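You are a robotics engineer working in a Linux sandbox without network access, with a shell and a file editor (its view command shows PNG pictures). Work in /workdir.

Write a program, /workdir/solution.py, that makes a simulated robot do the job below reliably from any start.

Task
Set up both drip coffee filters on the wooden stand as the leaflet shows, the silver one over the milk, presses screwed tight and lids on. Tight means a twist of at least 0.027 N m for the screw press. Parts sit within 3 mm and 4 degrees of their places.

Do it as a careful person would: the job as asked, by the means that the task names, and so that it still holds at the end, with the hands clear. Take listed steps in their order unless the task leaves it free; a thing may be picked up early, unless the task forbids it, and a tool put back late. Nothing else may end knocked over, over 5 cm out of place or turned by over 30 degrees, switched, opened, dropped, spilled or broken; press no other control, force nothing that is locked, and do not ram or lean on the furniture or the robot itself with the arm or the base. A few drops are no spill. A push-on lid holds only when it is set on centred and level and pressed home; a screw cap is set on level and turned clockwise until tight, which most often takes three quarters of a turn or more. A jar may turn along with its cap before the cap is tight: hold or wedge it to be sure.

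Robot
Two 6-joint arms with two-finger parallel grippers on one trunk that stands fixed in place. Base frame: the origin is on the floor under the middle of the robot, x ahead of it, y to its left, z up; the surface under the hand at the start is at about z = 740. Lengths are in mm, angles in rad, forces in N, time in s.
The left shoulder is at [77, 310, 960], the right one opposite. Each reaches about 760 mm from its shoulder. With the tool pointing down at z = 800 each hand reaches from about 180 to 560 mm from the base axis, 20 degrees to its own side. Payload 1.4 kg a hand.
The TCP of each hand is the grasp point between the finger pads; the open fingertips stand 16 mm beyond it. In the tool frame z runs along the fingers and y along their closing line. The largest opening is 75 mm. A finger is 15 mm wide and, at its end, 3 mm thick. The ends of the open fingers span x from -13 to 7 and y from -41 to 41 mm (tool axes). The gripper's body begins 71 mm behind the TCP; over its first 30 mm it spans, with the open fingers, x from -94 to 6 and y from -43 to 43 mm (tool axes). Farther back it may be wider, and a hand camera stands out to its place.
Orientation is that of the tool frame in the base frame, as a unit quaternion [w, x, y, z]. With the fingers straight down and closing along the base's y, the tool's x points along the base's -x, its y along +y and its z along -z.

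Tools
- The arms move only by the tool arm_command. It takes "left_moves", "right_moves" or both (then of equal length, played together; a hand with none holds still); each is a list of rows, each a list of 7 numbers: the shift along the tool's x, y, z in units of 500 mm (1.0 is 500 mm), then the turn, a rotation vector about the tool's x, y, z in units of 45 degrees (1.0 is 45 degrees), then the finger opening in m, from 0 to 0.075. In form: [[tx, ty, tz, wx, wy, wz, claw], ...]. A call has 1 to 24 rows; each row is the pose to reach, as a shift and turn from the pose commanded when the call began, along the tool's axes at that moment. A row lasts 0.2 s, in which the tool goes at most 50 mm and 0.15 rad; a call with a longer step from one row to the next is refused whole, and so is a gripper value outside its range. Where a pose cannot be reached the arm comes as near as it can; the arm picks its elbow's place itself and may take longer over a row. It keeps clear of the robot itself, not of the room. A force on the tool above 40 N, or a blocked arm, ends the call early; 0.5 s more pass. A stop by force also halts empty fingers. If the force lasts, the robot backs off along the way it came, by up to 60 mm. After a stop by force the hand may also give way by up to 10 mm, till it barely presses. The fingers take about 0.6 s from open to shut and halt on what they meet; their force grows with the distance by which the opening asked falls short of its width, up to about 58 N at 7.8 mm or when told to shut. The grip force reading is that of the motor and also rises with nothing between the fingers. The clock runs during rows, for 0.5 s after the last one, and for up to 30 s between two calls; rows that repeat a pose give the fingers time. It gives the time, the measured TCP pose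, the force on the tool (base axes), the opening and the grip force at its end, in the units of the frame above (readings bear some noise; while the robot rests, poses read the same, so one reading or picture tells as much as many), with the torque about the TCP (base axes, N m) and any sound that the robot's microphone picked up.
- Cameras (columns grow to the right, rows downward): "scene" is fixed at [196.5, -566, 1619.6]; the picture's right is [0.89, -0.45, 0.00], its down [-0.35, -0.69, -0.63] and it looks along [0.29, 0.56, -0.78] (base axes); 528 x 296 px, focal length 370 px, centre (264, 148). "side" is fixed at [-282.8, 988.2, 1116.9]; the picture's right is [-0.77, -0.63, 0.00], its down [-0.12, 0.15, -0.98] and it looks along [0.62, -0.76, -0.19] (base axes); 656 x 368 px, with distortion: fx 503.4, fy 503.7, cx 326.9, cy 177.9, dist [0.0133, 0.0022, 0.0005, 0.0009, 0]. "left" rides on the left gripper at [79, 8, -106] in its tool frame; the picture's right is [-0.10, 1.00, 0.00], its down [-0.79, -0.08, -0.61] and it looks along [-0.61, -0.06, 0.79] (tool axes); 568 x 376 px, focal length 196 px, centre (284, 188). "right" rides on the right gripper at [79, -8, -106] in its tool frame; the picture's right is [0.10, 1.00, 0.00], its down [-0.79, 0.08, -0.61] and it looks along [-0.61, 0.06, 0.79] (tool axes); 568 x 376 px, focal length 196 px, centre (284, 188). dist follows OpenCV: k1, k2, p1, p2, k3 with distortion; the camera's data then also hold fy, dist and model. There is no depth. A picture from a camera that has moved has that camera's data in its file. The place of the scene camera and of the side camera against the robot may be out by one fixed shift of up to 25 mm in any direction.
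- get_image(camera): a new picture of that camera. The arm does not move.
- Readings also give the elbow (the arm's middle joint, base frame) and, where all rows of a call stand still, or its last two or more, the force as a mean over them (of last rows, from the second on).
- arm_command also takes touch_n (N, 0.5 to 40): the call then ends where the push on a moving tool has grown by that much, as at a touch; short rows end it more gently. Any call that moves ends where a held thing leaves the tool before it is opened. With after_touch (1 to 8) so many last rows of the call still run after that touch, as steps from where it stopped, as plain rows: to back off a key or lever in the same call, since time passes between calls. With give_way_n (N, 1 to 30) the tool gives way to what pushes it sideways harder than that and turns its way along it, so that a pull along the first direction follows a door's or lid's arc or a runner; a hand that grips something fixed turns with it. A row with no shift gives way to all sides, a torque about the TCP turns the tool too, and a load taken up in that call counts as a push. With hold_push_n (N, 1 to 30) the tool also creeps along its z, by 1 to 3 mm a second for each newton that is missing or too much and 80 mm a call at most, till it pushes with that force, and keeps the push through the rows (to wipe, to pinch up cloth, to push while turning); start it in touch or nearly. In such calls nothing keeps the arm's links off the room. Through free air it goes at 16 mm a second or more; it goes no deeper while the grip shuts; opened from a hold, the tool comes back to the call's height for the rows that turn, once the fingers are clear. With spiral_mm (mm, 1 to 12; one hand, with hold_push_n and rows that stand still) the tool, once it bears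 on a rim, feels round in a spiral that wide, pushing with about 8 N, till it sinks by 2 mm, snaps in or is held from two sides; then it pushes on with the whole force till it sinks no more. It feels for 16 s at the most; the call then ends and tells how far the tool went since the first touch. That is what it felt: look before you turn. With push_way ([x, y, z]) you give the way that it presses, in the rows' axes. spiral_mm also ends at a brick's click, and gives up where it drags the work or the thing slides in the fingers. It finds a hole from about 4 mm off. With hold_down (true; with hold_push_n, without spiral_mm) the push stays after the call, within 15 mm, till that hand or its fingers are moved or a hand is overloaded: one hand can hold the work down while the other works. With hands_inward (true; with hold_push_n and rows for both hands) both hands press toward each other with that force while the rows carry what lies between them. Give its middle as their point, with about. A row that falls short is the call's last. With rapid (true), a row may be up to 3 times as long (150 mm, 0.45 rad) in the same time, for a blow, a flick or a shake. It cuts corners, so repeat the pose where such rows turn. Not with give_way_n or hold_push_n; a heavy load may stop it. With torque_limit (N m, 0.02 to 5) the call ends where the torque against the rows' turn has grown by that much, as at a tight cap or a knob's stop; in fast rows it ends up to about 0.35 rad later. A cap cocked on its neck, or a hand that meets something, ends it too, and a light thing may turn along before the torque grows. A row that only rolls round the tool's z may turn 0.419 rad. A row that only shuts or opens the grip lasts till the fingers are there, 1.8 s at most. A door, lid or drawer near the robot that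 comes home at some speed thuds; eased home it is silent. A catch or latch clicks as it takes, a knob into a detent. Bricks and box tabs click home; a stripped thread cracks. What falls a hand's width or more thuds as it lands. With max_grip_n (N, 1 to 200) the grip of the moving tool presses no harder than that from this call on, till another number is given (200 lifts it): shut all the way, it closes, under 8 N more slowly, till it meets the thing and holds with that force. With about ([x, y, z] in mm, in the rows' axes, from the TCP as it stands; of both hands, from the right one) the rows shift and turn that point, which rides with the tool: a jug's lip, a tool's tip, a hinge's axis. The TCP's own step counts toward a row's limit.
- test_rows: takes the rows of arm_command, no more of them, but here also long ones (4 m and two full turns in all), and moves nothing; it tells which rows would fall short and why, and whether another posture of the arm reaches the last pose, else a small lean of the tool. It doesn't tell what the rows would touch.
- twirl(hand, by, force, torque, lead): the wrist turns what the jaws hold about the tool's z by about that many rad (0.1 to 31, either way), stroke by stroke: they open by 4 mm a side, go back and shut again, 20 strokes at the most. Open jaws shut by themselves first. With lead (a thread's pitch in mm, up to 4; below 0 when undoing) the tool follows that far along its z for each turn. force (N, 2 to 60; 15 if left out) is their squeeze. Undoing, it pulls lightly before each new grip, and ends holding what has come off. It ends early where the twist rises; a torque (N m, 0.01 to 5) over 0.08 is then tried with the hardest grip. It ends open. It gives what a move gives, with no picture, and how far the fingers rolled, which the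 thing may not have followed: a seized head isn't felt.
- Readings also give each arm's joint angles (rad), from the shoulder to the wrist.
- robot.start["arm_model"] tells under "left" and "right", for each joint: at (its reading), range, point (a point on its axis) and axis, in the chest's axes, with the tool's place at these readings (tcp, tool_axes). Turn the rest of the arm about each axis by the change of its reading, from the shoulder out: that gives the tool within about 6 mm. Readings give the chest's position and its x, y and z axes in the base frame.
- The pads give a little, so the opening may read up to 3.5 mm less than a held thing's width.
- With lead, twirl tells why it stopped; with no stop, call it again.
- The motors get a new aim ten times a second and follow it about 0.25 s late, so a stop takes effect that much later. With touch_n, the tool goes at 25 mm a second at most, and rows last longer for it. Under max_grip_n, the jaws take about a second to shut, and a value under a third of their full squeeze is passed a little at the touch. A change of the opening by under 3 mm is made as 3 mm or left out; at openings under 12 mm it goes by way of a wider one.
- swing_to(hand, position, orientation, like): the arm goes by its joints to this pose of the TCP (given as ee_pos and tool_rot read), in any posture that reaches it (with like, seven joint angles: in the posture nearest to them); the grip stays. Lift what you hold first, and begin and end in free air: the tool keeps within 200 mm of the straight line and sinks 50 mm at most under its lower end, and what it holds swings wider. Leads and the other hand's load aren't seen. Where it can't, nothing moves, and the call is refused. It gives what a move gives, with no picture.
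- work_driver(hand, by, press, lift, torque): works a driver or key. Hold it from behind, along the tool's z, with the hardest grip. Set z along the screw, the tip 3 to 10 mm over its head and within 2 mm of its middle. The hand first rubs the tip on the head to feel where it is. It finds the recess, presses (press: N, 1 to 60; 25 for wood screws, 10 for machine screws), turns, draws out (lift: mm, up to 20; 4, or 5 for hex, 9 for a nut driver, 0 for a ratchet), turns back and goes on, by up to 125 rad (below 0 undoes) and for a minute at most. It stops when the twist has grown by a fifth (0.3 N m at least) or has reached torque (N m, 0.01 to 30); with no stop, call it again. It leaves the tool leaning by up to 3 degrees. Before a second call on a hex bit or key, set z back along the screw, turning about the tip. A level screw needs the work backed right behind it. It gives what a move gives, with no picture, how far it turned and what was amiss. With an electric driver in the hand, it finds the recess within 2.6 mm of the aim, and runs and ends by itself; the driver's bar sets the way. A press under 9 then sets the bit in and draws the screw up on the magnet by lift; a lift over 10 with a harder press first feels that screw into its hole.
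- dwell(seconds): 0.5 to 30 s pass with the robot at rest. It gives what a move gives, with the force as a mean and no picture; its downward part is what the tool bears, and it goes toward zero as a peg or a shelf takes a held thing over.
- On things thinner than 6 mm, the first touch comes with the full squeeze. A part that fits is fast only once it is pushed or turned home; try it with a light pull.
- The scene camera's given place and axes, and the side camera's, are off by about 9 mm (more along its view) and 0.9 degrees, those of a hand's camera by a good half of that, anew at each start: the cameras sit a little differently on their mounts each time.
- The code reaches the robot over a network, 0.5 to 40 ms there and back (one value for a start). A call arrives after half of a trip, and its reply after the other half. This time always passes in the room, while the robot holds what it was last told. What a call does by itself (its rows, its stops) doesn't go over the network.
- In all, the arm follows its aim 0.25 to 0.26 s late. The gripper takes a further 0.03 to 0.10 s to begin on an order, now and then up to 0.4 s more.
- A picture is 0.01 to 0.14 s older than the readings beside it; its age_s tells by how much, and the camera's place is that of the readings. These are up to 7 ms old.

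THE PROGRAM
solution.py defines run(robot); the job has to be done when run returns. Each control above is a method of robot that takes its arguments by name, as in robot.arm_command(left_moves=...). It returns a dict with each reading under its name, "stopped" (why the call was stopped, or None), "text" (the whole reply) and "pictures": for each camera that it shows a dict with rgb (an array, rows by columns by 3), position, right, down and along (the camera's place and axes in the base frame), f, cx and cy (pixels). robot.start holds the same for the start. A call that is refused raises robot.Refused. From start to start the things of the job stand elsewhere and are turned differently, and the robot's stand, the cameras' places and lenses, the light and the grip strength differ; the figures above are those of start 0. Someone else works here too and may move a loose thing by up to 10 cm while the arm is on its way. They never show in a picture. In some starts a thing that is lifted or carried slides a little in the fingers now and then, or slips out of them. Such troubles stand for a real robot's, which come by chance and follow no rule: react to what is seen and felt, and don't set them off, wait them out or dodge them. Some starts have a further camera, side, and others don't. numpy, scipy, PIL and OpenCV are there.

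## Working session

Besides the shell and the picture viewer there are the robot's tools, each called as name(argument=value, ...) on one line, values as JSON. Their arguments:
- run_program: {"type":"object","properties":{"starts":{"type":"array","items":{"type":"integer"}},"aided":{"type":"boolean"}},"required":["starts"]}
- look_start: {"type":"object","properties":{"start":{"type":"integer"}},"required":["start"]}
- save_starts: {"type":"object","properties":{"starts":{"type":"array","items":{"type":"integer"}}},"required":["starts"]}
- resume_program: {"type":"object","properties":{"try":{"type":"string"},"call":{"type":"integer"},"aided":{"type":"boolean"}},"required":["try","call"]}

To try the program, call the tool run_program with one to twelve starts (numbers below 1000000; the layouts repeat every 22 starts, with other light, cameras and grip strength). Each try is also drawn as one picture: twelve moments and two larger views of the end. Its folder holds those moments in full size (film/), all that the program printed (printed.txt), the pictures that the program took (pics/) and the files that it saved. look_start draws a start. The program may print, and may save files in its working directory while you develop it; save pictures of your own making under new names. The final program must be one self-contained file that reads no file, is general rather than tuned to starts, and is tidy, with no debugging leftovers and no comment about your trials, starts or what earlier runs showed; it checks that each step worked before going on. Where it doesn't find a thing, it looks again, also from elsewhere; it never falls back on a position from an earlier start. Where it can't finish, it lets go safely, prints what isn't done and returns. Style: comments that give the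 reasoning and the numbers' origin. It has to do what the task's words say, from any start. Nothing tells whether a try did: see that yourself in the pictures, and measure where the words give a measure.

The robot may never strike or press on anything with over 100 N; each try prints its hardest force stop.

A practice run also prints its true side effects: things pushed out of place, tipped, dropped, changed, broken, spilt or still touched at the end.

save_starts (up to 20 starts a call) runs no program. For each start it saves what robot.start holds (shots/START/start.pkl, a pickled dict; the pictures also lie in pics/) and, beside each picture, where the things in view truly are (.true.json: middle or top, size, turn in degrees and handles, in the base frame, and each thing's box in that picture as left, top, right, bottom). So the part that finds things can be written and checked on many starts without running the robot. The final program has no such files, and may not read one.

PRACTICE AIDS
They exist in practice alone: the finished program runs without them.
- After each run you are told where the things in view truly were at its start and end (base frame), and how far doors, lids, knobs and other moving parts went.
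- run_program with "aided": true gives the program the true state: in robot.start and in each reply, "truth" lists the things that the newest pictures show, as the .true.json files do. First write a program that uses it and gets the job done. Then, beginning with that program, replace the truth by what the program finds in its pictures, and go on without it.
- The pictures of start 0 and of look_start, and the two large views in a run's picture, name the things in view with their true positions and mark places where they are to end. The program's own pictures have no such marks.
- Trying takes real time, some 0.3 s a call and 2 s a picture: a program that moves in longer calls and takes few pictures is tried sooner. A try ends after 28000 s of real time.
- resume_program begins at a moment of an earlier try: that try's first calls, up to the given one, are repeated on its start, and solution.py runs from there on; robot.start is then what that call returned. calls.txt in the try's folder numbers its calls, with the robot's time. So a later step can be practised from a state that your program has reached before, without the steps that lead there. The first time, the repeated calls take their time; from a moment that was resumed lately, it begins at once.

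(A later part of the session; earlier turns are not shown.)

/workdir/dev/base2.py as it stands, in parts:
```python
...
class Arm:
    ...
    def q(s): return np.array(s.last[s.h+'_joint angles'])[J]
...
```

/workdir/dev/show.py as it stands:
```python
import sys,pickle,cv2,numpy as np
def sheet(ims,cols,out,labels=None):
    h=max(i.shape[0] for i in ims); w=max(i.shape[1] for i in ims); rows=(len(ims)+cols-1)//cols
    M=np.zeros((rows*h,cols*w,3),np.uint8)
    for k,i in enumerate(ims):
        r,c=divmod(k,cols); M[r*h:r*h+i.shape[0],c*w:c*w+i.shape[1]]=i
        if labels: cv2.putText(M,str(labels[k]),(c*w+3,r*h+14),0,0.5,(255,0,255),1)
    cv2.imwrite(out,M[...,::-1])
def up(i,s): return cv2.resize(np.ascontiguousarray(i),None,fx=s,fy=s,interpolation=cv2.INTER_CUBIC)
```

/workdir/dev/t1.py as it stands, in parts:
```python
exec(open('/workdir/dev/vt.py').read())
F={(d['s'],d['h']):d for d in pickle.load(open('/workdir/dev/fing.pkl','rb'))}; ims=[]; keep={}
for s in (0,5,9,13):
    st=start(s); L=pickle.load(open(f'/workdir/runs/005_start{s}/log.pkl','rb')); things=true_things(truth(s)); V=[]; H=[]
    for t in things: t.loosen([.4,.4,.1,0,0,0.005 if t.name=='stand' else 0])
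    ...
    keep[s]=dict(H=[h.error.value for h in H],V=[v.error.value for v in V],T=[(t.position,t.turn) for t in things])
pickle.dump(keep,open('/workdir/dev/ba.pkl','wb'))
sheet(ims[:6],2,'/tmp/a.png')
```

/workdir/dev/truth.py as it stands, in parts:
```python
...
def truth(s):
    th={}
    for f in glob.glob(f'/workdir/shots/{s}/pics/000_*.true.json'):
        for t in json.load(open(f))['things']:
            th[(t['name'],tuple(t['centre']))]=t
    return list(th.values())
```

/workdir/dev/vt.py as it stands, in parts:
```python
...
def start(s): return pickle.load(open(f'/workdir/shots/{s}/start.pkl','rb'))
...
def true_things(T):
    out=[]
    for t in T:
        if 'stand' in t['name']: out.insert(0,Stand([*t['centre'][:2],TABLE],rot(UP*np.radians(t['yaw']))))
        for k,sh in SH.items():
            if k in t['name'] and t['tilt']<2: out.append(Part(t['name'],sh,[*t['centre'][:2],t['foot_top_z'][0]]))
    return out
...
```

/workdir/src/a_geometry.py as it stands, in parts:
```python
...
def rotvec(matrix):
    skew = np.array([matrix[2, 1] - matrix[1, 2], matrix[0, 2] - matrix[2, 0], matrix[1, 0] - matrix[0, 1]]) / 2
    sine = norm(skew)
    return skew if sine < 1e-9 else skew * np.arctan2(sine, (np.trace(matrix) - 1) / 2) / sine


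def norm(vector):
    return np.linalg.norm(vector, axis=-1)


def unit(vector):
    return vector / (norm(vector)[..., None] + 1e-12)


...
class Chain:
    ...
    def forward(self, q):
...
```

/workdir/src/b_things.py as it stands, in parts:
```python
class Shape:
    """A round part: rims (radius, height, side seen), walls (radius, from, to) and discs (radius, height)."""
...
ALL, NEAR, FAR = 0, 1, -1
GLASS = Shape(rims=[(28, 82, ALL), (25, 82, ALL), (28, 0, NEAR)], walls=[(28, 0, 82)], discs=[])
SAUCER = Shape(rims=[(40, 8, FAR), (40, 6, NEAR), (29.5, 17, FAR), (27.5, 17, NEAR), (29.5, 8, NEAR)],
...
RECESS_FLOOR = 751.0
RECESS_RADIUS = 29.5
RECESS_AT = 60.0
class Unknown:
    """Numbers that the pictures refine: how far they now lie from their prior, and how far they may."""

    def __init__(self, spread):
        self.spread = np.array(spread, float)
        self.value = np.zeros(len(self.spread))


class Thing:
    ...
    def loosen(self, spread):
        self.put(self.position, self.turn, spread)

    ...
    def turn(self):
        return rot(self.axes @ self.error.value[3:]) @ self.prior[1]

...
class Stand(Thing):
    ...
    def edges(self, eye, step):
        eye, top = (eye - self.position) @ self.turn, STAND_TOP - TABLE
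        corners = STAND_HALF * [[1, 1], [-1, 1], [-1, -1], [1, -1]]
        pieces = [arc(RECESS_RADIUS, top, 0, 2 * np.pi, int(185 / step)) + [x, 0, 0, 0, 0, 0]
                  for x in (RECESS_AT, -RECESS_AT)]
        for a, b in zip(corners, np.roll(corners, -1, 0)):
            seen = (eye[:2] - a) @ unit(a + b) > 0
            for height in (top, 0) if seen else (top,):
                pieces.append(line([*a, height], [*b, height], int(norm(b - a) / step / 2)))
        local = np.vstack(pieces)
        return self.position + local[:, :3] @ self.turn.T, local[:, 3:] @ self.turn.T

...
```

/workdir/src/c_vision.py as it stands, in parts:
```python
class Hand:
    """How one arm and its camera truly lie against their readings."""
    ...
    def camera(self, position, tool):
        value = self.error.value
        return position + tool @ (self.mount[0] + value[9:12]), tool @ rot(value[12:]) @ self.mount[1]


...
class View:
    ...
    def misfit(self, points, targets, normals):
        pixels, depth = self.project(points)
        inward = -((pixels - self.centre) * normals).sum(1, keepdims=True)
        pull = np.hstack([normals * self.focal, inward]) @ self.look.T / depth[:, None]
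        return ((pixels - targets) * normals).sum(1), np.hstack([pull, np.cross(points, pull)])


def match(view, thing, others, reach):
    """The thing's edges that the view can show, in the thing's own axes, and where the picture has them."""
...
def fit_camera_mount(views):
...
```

View /tmp/a.png

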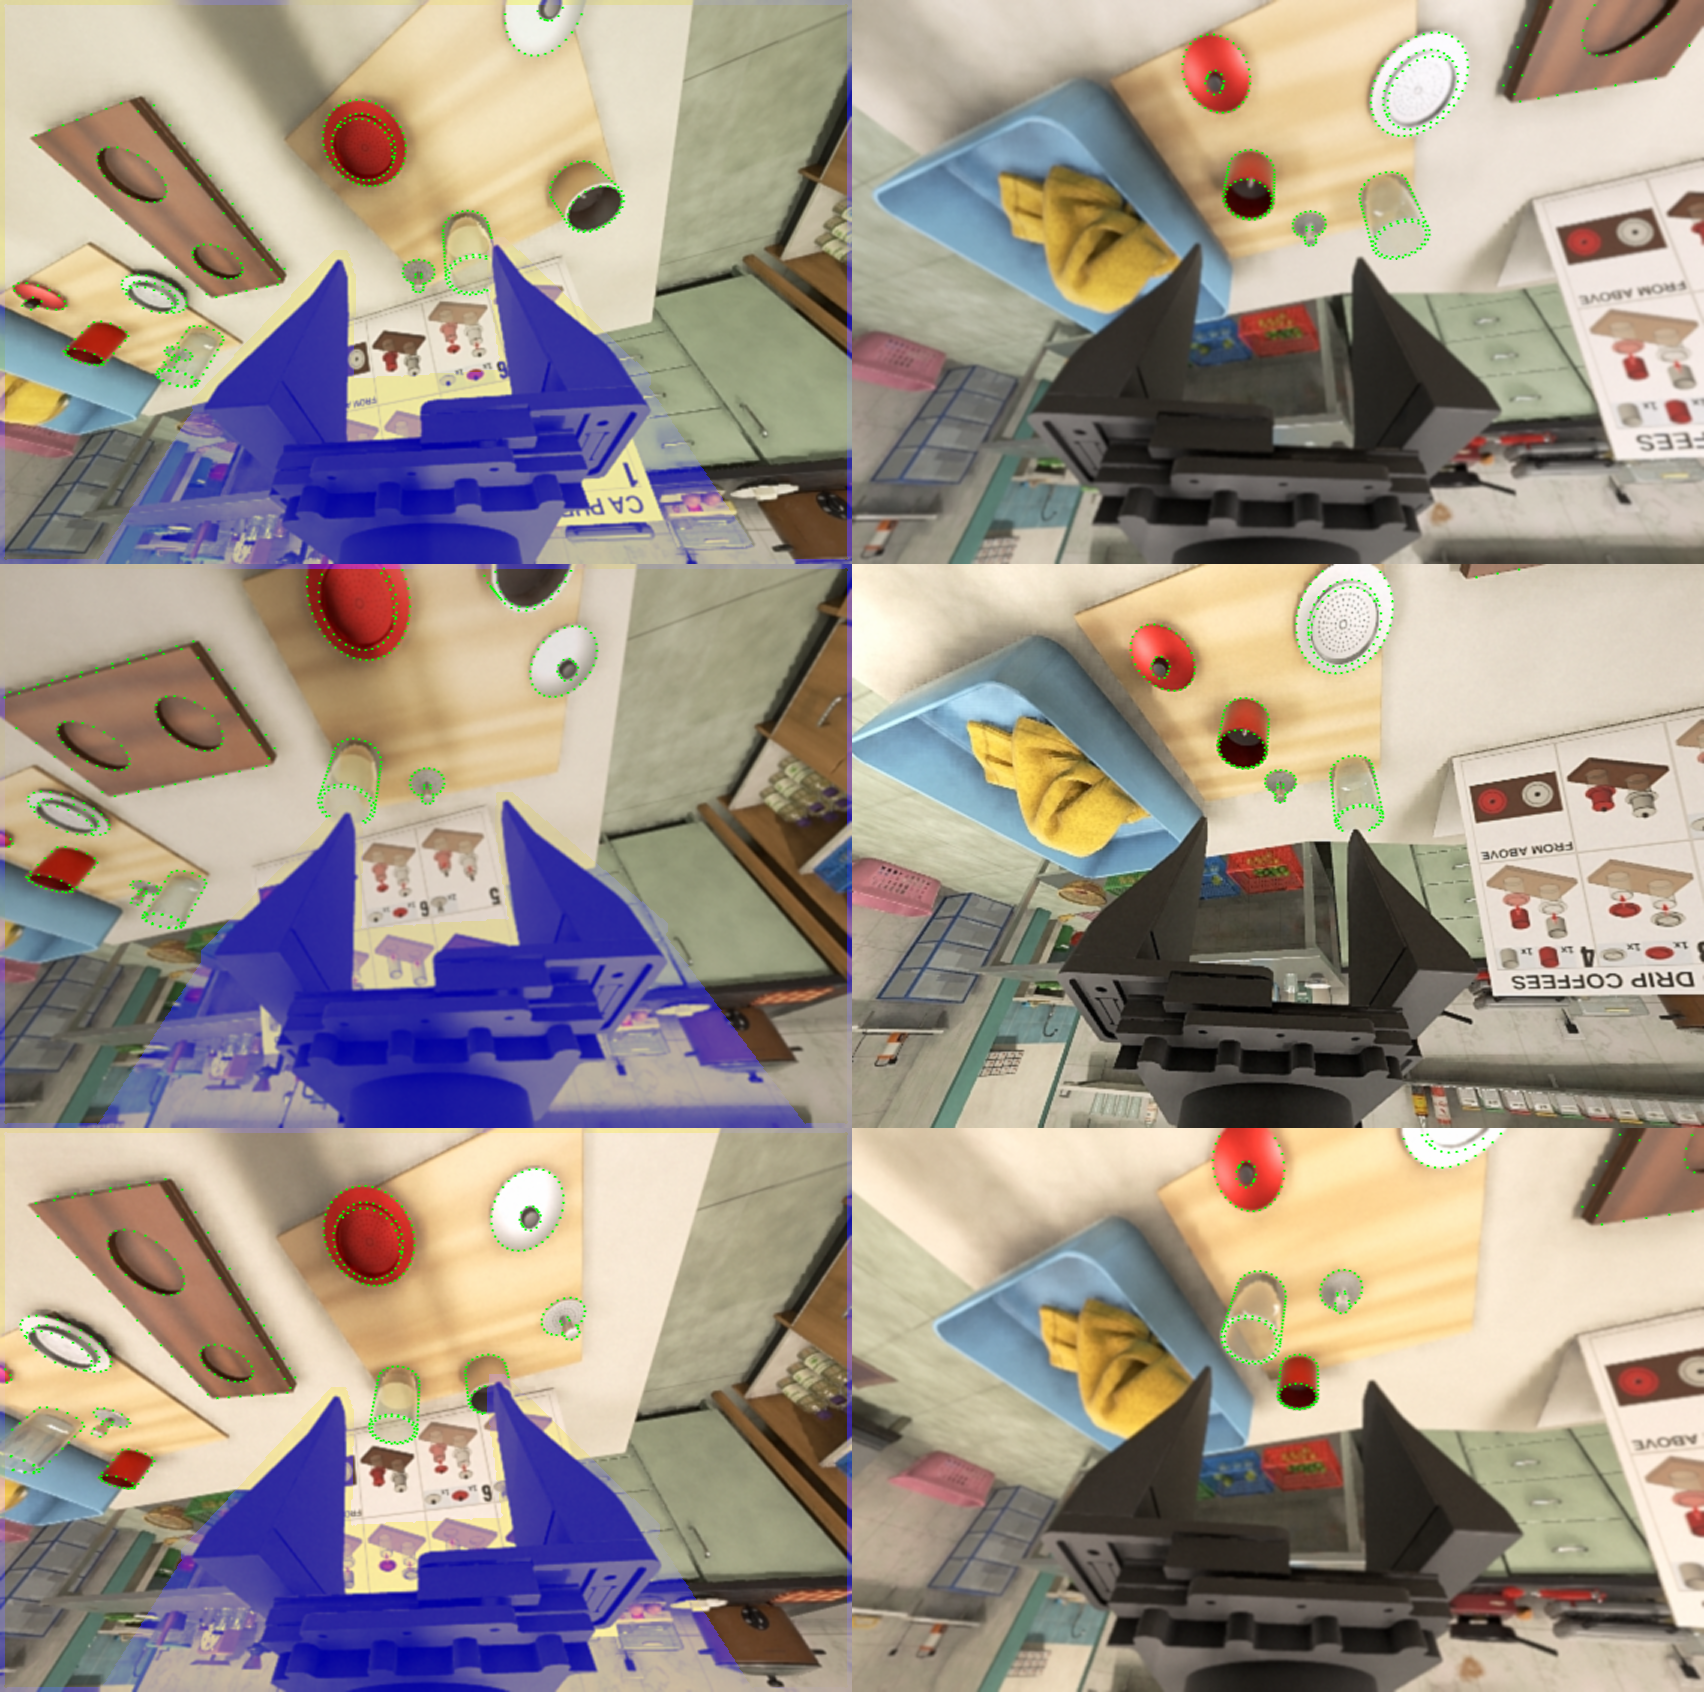

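```bash
cd /workdir; cat >> dev/vt.py <<'E'
def resid(V,things,acc,maxd=400,reach=2):
    for v in V:
        for t in things:
            if norm(v.eye-t.position)>maxd: continue
            loc,tg,n,w=match(v,t,things,reach)
            if not len(loc): continue
            P=t.position+loc@t.turn.T; miss,wr=v.misfit(P,tg,n); g=wr[:,:3]@t.turn; e=(v.eye-t.position)@t.turn
            for l,m,gg,ww in zip(loc,miss,g,w):
                if t.name=='stand':
                    c=np.array([np.sign(l[0])*60,0]); r=norm(l[:2]-c)
                    if abs(r-RECESS_RADIUS)<.1: o=unit(l[:2]-c); key=('stand','recess',0)
                    else: ax=int(abs(abs(l[1])-STAND_HALF[1])<.01); o=np.eye(2)[ax]*np.sign(l[ax]); key=('stand','xy'[ax],round(l[2]))
                    key+=('near' if o@(e[:2]-l[:2])>0 else 'far',)
                else:
                    r=round(float(norm(l[:2])),1); o=unit(l[:2]); z=round(float(l[2]),1); sh=t.shape
                    nm=t.name.replace('filter ','')[:12]
                    if any(abs(r-a)<.06 and abs(z-b)<.06 for a,b,_ in sh.rims): key=(nm,r,z,'near' if o@unit(e[:2])>0.5 else 'far' if o@unit(e[:2])<-0.5 else 'side')
                    else: key=(nm,r,'wall','')
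                acc.setdefault(key,[]).append((m,gg[:2]@o,gg[2],ww))
def report(acc):
    last=None
    for k in sorted(acc,key=str):
        a=np.array(acc[k]); w=a[:,3]/(1+(a[:,0]/0.7)**2); g=np.hypot(a[:,1],a[:,2]); sg=np.sign(a[:,1]+1e-9)
        d=-a[:,0]*sg/g
        print(('\n%-13s'%k[0] if k[0]!=last else '')+' |%s %s %s: %+.1f~%.1f w%.1f'%(*k[1:],np.median(d),1.48*np.median(abs(d-np.median(d))),a[:,3].mean()),end=''); last=k[0]
    print()
E
cat > dev/t2.py <<'E'
exec(open('/workdir/dev/vt.py').read())
K=pickle.load(open('/workdir/dev/ba.pkl','rb')); acc={}
for s in (0,5,9,13):
    st=start(s); L=pickle.load(open(f'/workdir/runs/005_start{s}/log.pkl','rb'))
    for i,h in enumerate(('left','right')):
        hand=Hand(st,h); hand.error.value[:]=K[s]['H'][i]
        V=[View(hand,e['reply']['pictures'][h],75) for e in L if e['cam']==h][::2]; fit_camera_mount(V); o=''
        hand.mount=(hand.mount[0]+hand.error.value[9:12],hand.mount[1]); hand.error.value[9:12]=0; hand.error.spread[9:12]=0.1
        for k in (0.99,1.01,1.0):
            things=true_things(truth(s))
            for t in things: t.loosen([.3,.3,0,0,0,0.005 if t.name=='stand' else 0])
            for v in V: v.focal=195.5*k
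            fit(V,things,(5,3,2,2),hands=[hand]); o+=' k%.2f: agree %.3f sd %.2f'%(k,np.mean([t.agreement for t in things]),np.std([v.error.value for v in V])*1e3)
        print(s,h,o); resid(V,things,acc)
report(acc)
E
python dev/t2.py
```

```text
0 left  k0.99: agree 0.791 sd 1.88 k1.01: agree 0.794 sd 2.39 k1.00: agree 0.802 sd 2.06
0 right  k0.99: agree 0.708 sd 1.43 k1.01: agree 0.718 sd 1.74 k1.00: agree 0.718 sd 1.47
5 left  k0.99: agree 0.721 sd 1.24 k1.01: agree 0.725 sd 2.19 k1.00: agree 0.764 sd 1.94
5 right  k0.99: agree 0.756 sd 1.17 k1.01: agree 0.755 sd 1.74 k1.00: agree 0.761 sd 1.20
9 left  k0.99: agree 0.776 sd 1.33 k1.01: agree 0.785 sd 1.59 k1.00: agree 0.784 sd 1.34
9 right  k0.99: agree 0.746 sd 1.14 k1.01: agree 0.751 sd 1.85 k1.00: agree 0.751 sd 1.44
13 left  k0.99: agree 0.704 sd 1.53 k1.01: agree 0.711 sd 1.92 k1.00: agree 0.713 sd 1.65
13 right  k0.99: agree 0.777 sd 1.23 k1.01: agree 0.784 sd 1.98 k1.00: agree 0.783 sd 1.45

empty coffee  |25.0 82.0 far: -1.1~0.4 w0.8 |25.0 82.0 near: -0.1~0.4 w0.8 |25.0 82.0 side: -1.3~0.6 w0.7 |28.0 wall : +0.1~0.7 w0.8 |28.0 -0.0 near: -1.2~0.5 w0.9 |28.0 -0.0 side: -0.8~0.4 w0.9 |28.0 82.0 far: +0.4~0.5 w0.8 |28.0 82.0 near: +0.7~0.3 w0.9 |28.0 82.0 side: +0.5~0.4 w0.7
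glass of con  |25.0 82.0 far: -1.0~0.5 w0.9 |25.0 82.0 near: +1.8~0.8 w0.9 |25.0 82.0 side: -1.7~0.7 w0.8 |28.0 wall : +0.3~0.8 w0.7 |28.0 -0.0 side: -0.5~0.7 w0.7 |28.0 0.0 near: -0.7~1.2 w0.9 |28.0 82.0 far: +0.4~1.7 w0.8 |28.0 82.0 near: +0.2~0.3 w0.9 |28.0 82.0 side: +0.6~0.5 w0.6
red chamber   |24.0 52.0 far: +0.7~0.3 w1.0 |24.0 52.0 near: +0.4~0.5 w1.0 |24.0 52.0 side: +1.4~0.7 w1.0 |26.0 wall : -0.5~0.8 w0.9 |26.0 -0.0 near: -0.8~0.4 w1.0 |26.0 0.0 side: -0.4~0.4 w0.9 |26.0 52.0 far: -0.7~0.3 w1.0 |26.0 52.0 side: -0.6~0.5 w1.0
red lid       |29.0 5.0 near: -0.1~0.2 w0.9 |29.0 5.0 side: -0.0~0.4 w0.9 |29.0 6.0 far: -0.0~0.2 w1.0 |29.0 6.0 side: -0.0~0.3 w1.0 |7.0 wall : -0.3~0.2 w1.0 |7.0 13.0 near: -0.8~0.3 w1.0 |7.0 13.0 side: -0.8~0.4 w1.0 |7.0 25.0 far: -1.3~0.3 w0.9 |7.0 25.0 side: -0.8~0.2 w0.9
red saucer    |27.5 17.0 near: +1.6~0.6 w0.8 |27.5 17.0 side: +0.3~0.9 w0.7 |29.5 wall : -1.0~0.6 w0.7 |29.5 17.0 far: -1.5~0.5 w1.0 |29.5 17.0 side: -1.6~0.4 w0.9 |29.5 8.0 near: -0.5~0.4 w0.9 |29.5 8.0 side: -0.2~0.5 w0.7 |40.0 6.0 near: -0.7~0.5 w0.9 |40.0 6.0 side: -0.4~0.4 w0.9 |40.0 8.0 far: -0.1~0.3 w1.0 |40.0 8.0 side: -0.1~0.2 w1.0
screw press   |22.0 -0.0 near: -0.1~0.4 w0.9 |22.0 0.0 side: -0.3~0.4 w0.9 |22.0 2.0 far: -0.3~0.4 w0.9 |22.0 2.0 side: -0.5~0.4 w0.9 |4.0 wall : +0.7~1.1 w0.9 |7.0 wall : +0.3~0.6 w0.9 |7.0 33.0 far: -0.3~0.5 w0.9 |7.0 33.0 side: -0.2~0.6 w0.9
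silver chamb  |24.0 52.0 far: -0.1~0.2 w1.0 |24.0 52.0 near: -0.3~0.3 w1.0 |24.0 52.0 side: -0.2~0.3 w1.0 |26.0 wall : +0.0~0.4 w0.8 |26.0 -0.0 side: -0.2~0.5 w0.7 |26.0 0.0 near: -0.6~0.3 w0.8 |26.0 52.0 far: -1.5~0.3 w1.0 |26.0 52.0 near: +0.6~0.2 w1.0 |26.0 52.0 side: -1.7~0.8 w1.0
silver lid    |29.0 5.0 near: -0.1~0.3 w1.0 |29.0 5.0 side: -0.3~0.4 w0.9 |29.0 6.0 far: +0.3~0.2 w0.9 |29.0 6.0 near: -0.2~0.2 w0.8 |29.0 6.0 side: +0.1~0.4 w0.8 |7.0 wall : -0.4~0.4 w1.0 |7.0 13.0 near: -0.7~0.3 w1.0 |7.0 13.0 side: -0.9~0.4 w1.0 |7.0 25.0 far: -1.5~0.3 w1.0 |7.0 25.0 side: -1.2~0.4 w1.0
silver sauce  |27.5 17.0 near: +1.5~0.8 w0.9 |27.5 17.0 side: +0.5~0.8 w0.8 |29.5 wall : -0.9~0.9 w0.8 |29.5 17.0 far: -1.8~0.4 w0.9 |29.5 17.0 side: -1.5~0.5 w0.9 |29.5 8.0 near: -0.5~0.4 w0.9 |29.5 8.0 side: -0.3~0.6 w0.8 |40.0 6.0 near: -0.6~0.5 w1.0 |40.0 6.0 side: -0.1~0.4 w0.9 |40.0 8.0 far: +0.1~0.4 w0.8 |40.0 8.0 side: +0.1~0.4 w0.9
stand         |recess 0 far: -0.3~0.3 w0.9 |recess 0 near: -0.1~0.5 w0.7 |x 0 near: -0.9~0.7 w0.9 |x 21 far: -0.1~0.3 w0.9 |x 21 near: -0.2~0.3 w0.9 |y 0 near: -1.2~1.3 w0.9 |y 21 far: -0.1~0.3 w0.9 |y 21 near: -0.1~0.3 w0.9
```

```bash
cd /workdir; python - <<'E'
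import re
s=open('src/b_things.py').read()
a=s.index('GLASS = Shape'); b=s.index('STAND_HALF')
s=s[:a]+'''GLASS = Shape(rims=[(28.2, 82, ALL), (24.6, 82, ALL), (27.5, 0.5, NEAR)], walls=[(28, 0, 82)], discs=[])
SAUCER = Shape(rims=[(40, 8, FAR), (39.7, 6.4, NEAR), (27.5, 17, FAR), (29.3, 17, NEAR), (29.2, 8.3, NEAR)],
               walls=[(23.5, 0, 6), (40, 6, 8), (29.3, 8, 17)], discs=[(40, 7)])
CHAMBER = Shape(rims=[(24.1, 52, ALL), (25.7, 0.4, NEAR)], walls=[(26, 0, 52)], discs=[(26, 0)])
PRESS = Shape(rims=[(21.8, 2, FAR), (21.8, 0, NEAR), (6.8, 33, FAR)],
              walls=[(22, 0, 2), (4.4, 2, 21), (7, 21, 33)], discs=[(22, 1), (7, 32)])
LID = Shape(rims=[(29, 6, FAR), (29, 5, NEAR), (6.2, 24.3, FAR), (6.4, 13.5, NEAR)],
            walls=[(22.5, 0, 5), (29, 5, 6), (6.5, 13, 25)], discs=[(29, 5.5), (18, 9.5), (6.5, 24)])

'''+s[b:]
s=s.replace("for height in (top, 0) if seen","for height in (top, 1.2) if seen").replace("RECESS_RADIUS = 29.5","RECESS_RADIUS = 29.4")
open('src/b_things.py','w').write(s)
E
cat > dev/t3.py <<'E'
exec(open('/workdir/dev/vt.py').read())
K=pickle.load(open('/workdir/dev/ba.pkl','rb')); acc={}; OUT=[]
for s in (0,5,9,13):
    st=start(s); L=pickle.load(open(f'/workdir/runs/005_start{s}/log.pkl','rb'))
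    for i,h in enumerate(('left','right')):
        hand=Hand(st,h); hand.error.value[:]=K[s]['H'][i]; E=[e for e in L if e['cam']==h]
        V=[View(hand,e['reply']['pictures'][h],75) for e in E]; fit_camera_mount(V); o=''
        things=true_things(truth(s))
        for t in things: t.loosen([.05,.05,0,0,0,0.005 if t.name=='stand' else 0])
        fit(V,things,(6,4,3,2))
        for v in V: v.error.spread*=5
        fit(V,things,(3,2,2))
        OUT.append(dict(s=s,h=h,x=hand.error.value.copy(),q=[v.q for v in V],eye=[v.eye for v in V],look=[v.look for v in V],qr=[np.array(e['last'][h+'_joint angles'])[JOINTS] for e in E],tag=[e['tag'] for e in E]))
pickle.dump(OUT,open('/workdir/dev/poses.pkl','wb'))
E
python dev/t3.py; cat > dev/t4.py <<'E'
exec(open('/workdir/dev/vt.py').read())
from scipy.optimize import least_squares
O=pickle.load(open('/workdir/dev/poses.pkl','rb'))
for mode in ('base','mountz','flex','flex+back','flex+back+mz','links+back','scale+back'):
  R=[];X=[]
  for o in O:
    hand=Hand(start(o['s']),o['h']); q=np.array(o['q']); d=np.sign(np.diff(q,axis=0,prepend=q[:1]).round(2)); P0=hand.chain.points.copy(); T0=hand.chain.tcp.copy()
    G=[]
    for qq in q:
        p,T,P,A=hand.chain.forward(qq); com=p-T[:,2]*110-T[:,0]*40
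        ms=[(1.3,(P[1]+P[2])/2,2),(1.0,(P[2]+P[3])/2,3),(0.8,P[3],4),(0.8,com,6)]
        G.append([sum(m*9.8e-3*np.cross(c-P[j],-UP)@A[j] for m,c,k in ms if j<k) for j in range(6)])
    G=np.array(G)
    def res(x,raw=False):
        hand.error.value[:9]=x[:9]*np.r_[[.01]*6,1,1,1]; hand.error.value[9:12]=o['x'][9:12]+[0,0,x[24] if 'z' in mode[-2:] else 0]; hand.error.value[12:]=x[9:12]*.01; r=[]
        for i,qq in enumerate(q):
            e=np.zeros(6)
            if 'flex' in mode: e+=x[12:18]*1e-3*G[i]
            if 'back' in mode: e+=x[18:24]*1e-3*d[i]*[1,0,0,0,1,1]
            p,T,P,A=hand.forward(qq+e)
            if 'links' in mode: p=p+x[12]*unit(P[2]-P[1])+x[13]*unit(P[3]-P[2])+x[14]*unit(P[4]-P[3])
            if 'scale' in mode: p=p+x[12]*1e-3*(p-P[1])
            c,Lk=hand.camera(p,T); r.append(np.r_[c-o['eye'][i],250*rotvec(Lk@o['look'][i].T)])
        return np.array(r) if raw else np.r_[np.ravel(r),x[:9]/50,x[9:12]/.6,x[12:]/20]
    f=least_squares(res,np.r_[o['x'][:6]*100,o['x'][6:9],np.zeros(16)],loss='soft_l1'); R.append(res(f.x,True)); X.append(f.x)
  R=np.vstack(R); print(mode,(1.48*np.median(abs(R),0)).round(2).tolist(),'\n   mean',np.mean(X,0)[12:],'\n   sd',np.std(X,0)[12:],'dq123',np.mean(X,0)[:3]*10,np.std(X,0)[:3]*10)
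E
python dev/t4.py
```

```text
base [0.42, 0.7, 0.88, 1.31, 0.47, 0.57] 
   mean [0. 0. 0. 0. 0. 0. 0. 0. 0. 0. 0. 0. 0.] 
   sd [0. 0. 0. 0. 0. 0. 0. 0. 0. 0. 0. 0. 0.] dq123 [-1.2 -0.6  0.9] [5.4 1.1 5.9]
mountz [0.39, 0.69, 0.87, 1.31, 0.47, 0.57] 
   mean [-0.   0.   0.   0.   0.   0.   0.   0.   0.   0.   0.   0.  -0.6] 
   sd [0.  0.  0.  0.  0.  0.  0.  0.  0.  0.  0.  0.  1.2] dq123 [-1.3 -0.3 -0.2] [5.3 1.3 4.7]
flex [0.38, 0.66, 0.91, 1.31, 0.42, 0.56] 
   mean [-0.   0.4  3.3  4.7  4.9 -0.2  0.   0.   0.   0.   0.   0.   0. ] 
   sd [0.  0.2 8.1 5.7 6.4 0.2 0.  0.  0.  0.  0.  0.  0. ] dq123 [ -1.4  -4.5 -19.9] [ 5.5  2.2 46.4]
flex+back [0.33, 0.62, 0.9, 1.36, 0.45, 0.46] 
   mean [ 0.   0.4  4.6  3.2  3.5 -0.2 -0.8 -0.   0.   0.   0.2 -1.1  0. ] 
   sd [0.  0.2 8.2 5.8 4.7 0.1 0.3 0.  0.  0.  0.9 0.3 0. ] dq123 [ -1.4  -3.1 -26.8] [ 5.5  2.1 47.6]
flex+back+mz [0.34, 0.62, 0.91, 1.33, 0.46, 0.47] 
   mean [-0.   0.4  4.7  3.2  3.2 -0.2 -0.8  0.   0.  -0.   0.1 -1.1 -0.1] 
   sd [0.  0.3 8.7 5.6 4.1 0.2 0.3 0.  0.  0.  1.  0.4 1.4] dq123 [ -1.4  -3.2 -27.6] [ 5.4  2.7 49.8]
links+back [0.28, 0.63, 0.88, 1.33, 0.46, 0.46] 
   mean [ 0.8 -0.7  0.9  0.   0.   0.  -0.9 -0.   0.   0.   0.1 -1.2  0. ] 
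   sd [0.6 0.9 2.  0.  0.  0.  0.3 0.  0.  0.  0.9 0.4 0. ] dq123 [-1.3 -0.7  0.3] [5.4 4.2 6.7]
scale+back [0.34, 0.66, 0.91, 1.31, 0.46, 0.46] 
   mean [ 0.6 -0.  -0.   0.  -0.   0.  -1.  -0.   0.   0.   0.  -1.2  0. ] 
   sd [1.6 0.  0.  0.  0.  0.  0.3 0.  0.  0.  0.9 0.4 0. ] dq123 [-1.2  0.   0.7] [5.4 2.  5.7]
```

```bash
cd /workdir; ls; wc -l src/*.py dev/*.py
```

```text
dev
pics
runs
shots
solution.py
src
start0
   88 src/a_geometry.py
  177 src/b_things.py
  177 src/c_vision.py
   34 dev/base0.py
   62 dev/base1.py
   91 dev/base2.py
   76 dev/calib.py
   23 dev/exp1.py
   22 dev/exp2.py
   22 dev/exp3.py
   25 dev/exp4.py
   60 dev/exp5.py
   16 dev/exp6.py
   26 dev/exp7.py
   26 dev/fing.py
   24 dev/fing2.py
   29 dev/fitarm.py
   27 dev/fitarm2.py
   20 dev/id1.py
   11 dev/id2.py
   35 dev/kin.py
   48 dev/lib5.py
   13 dev/mont.py
   35 dev/ov.py
    9 dev/show.py
   19 dev/t1.py
   15 dev/t2.py
   14 dev/t3.py
   26 dev/t4.py
    7 dev/truth.py
   50 dev/vt.py
 1307 total
```

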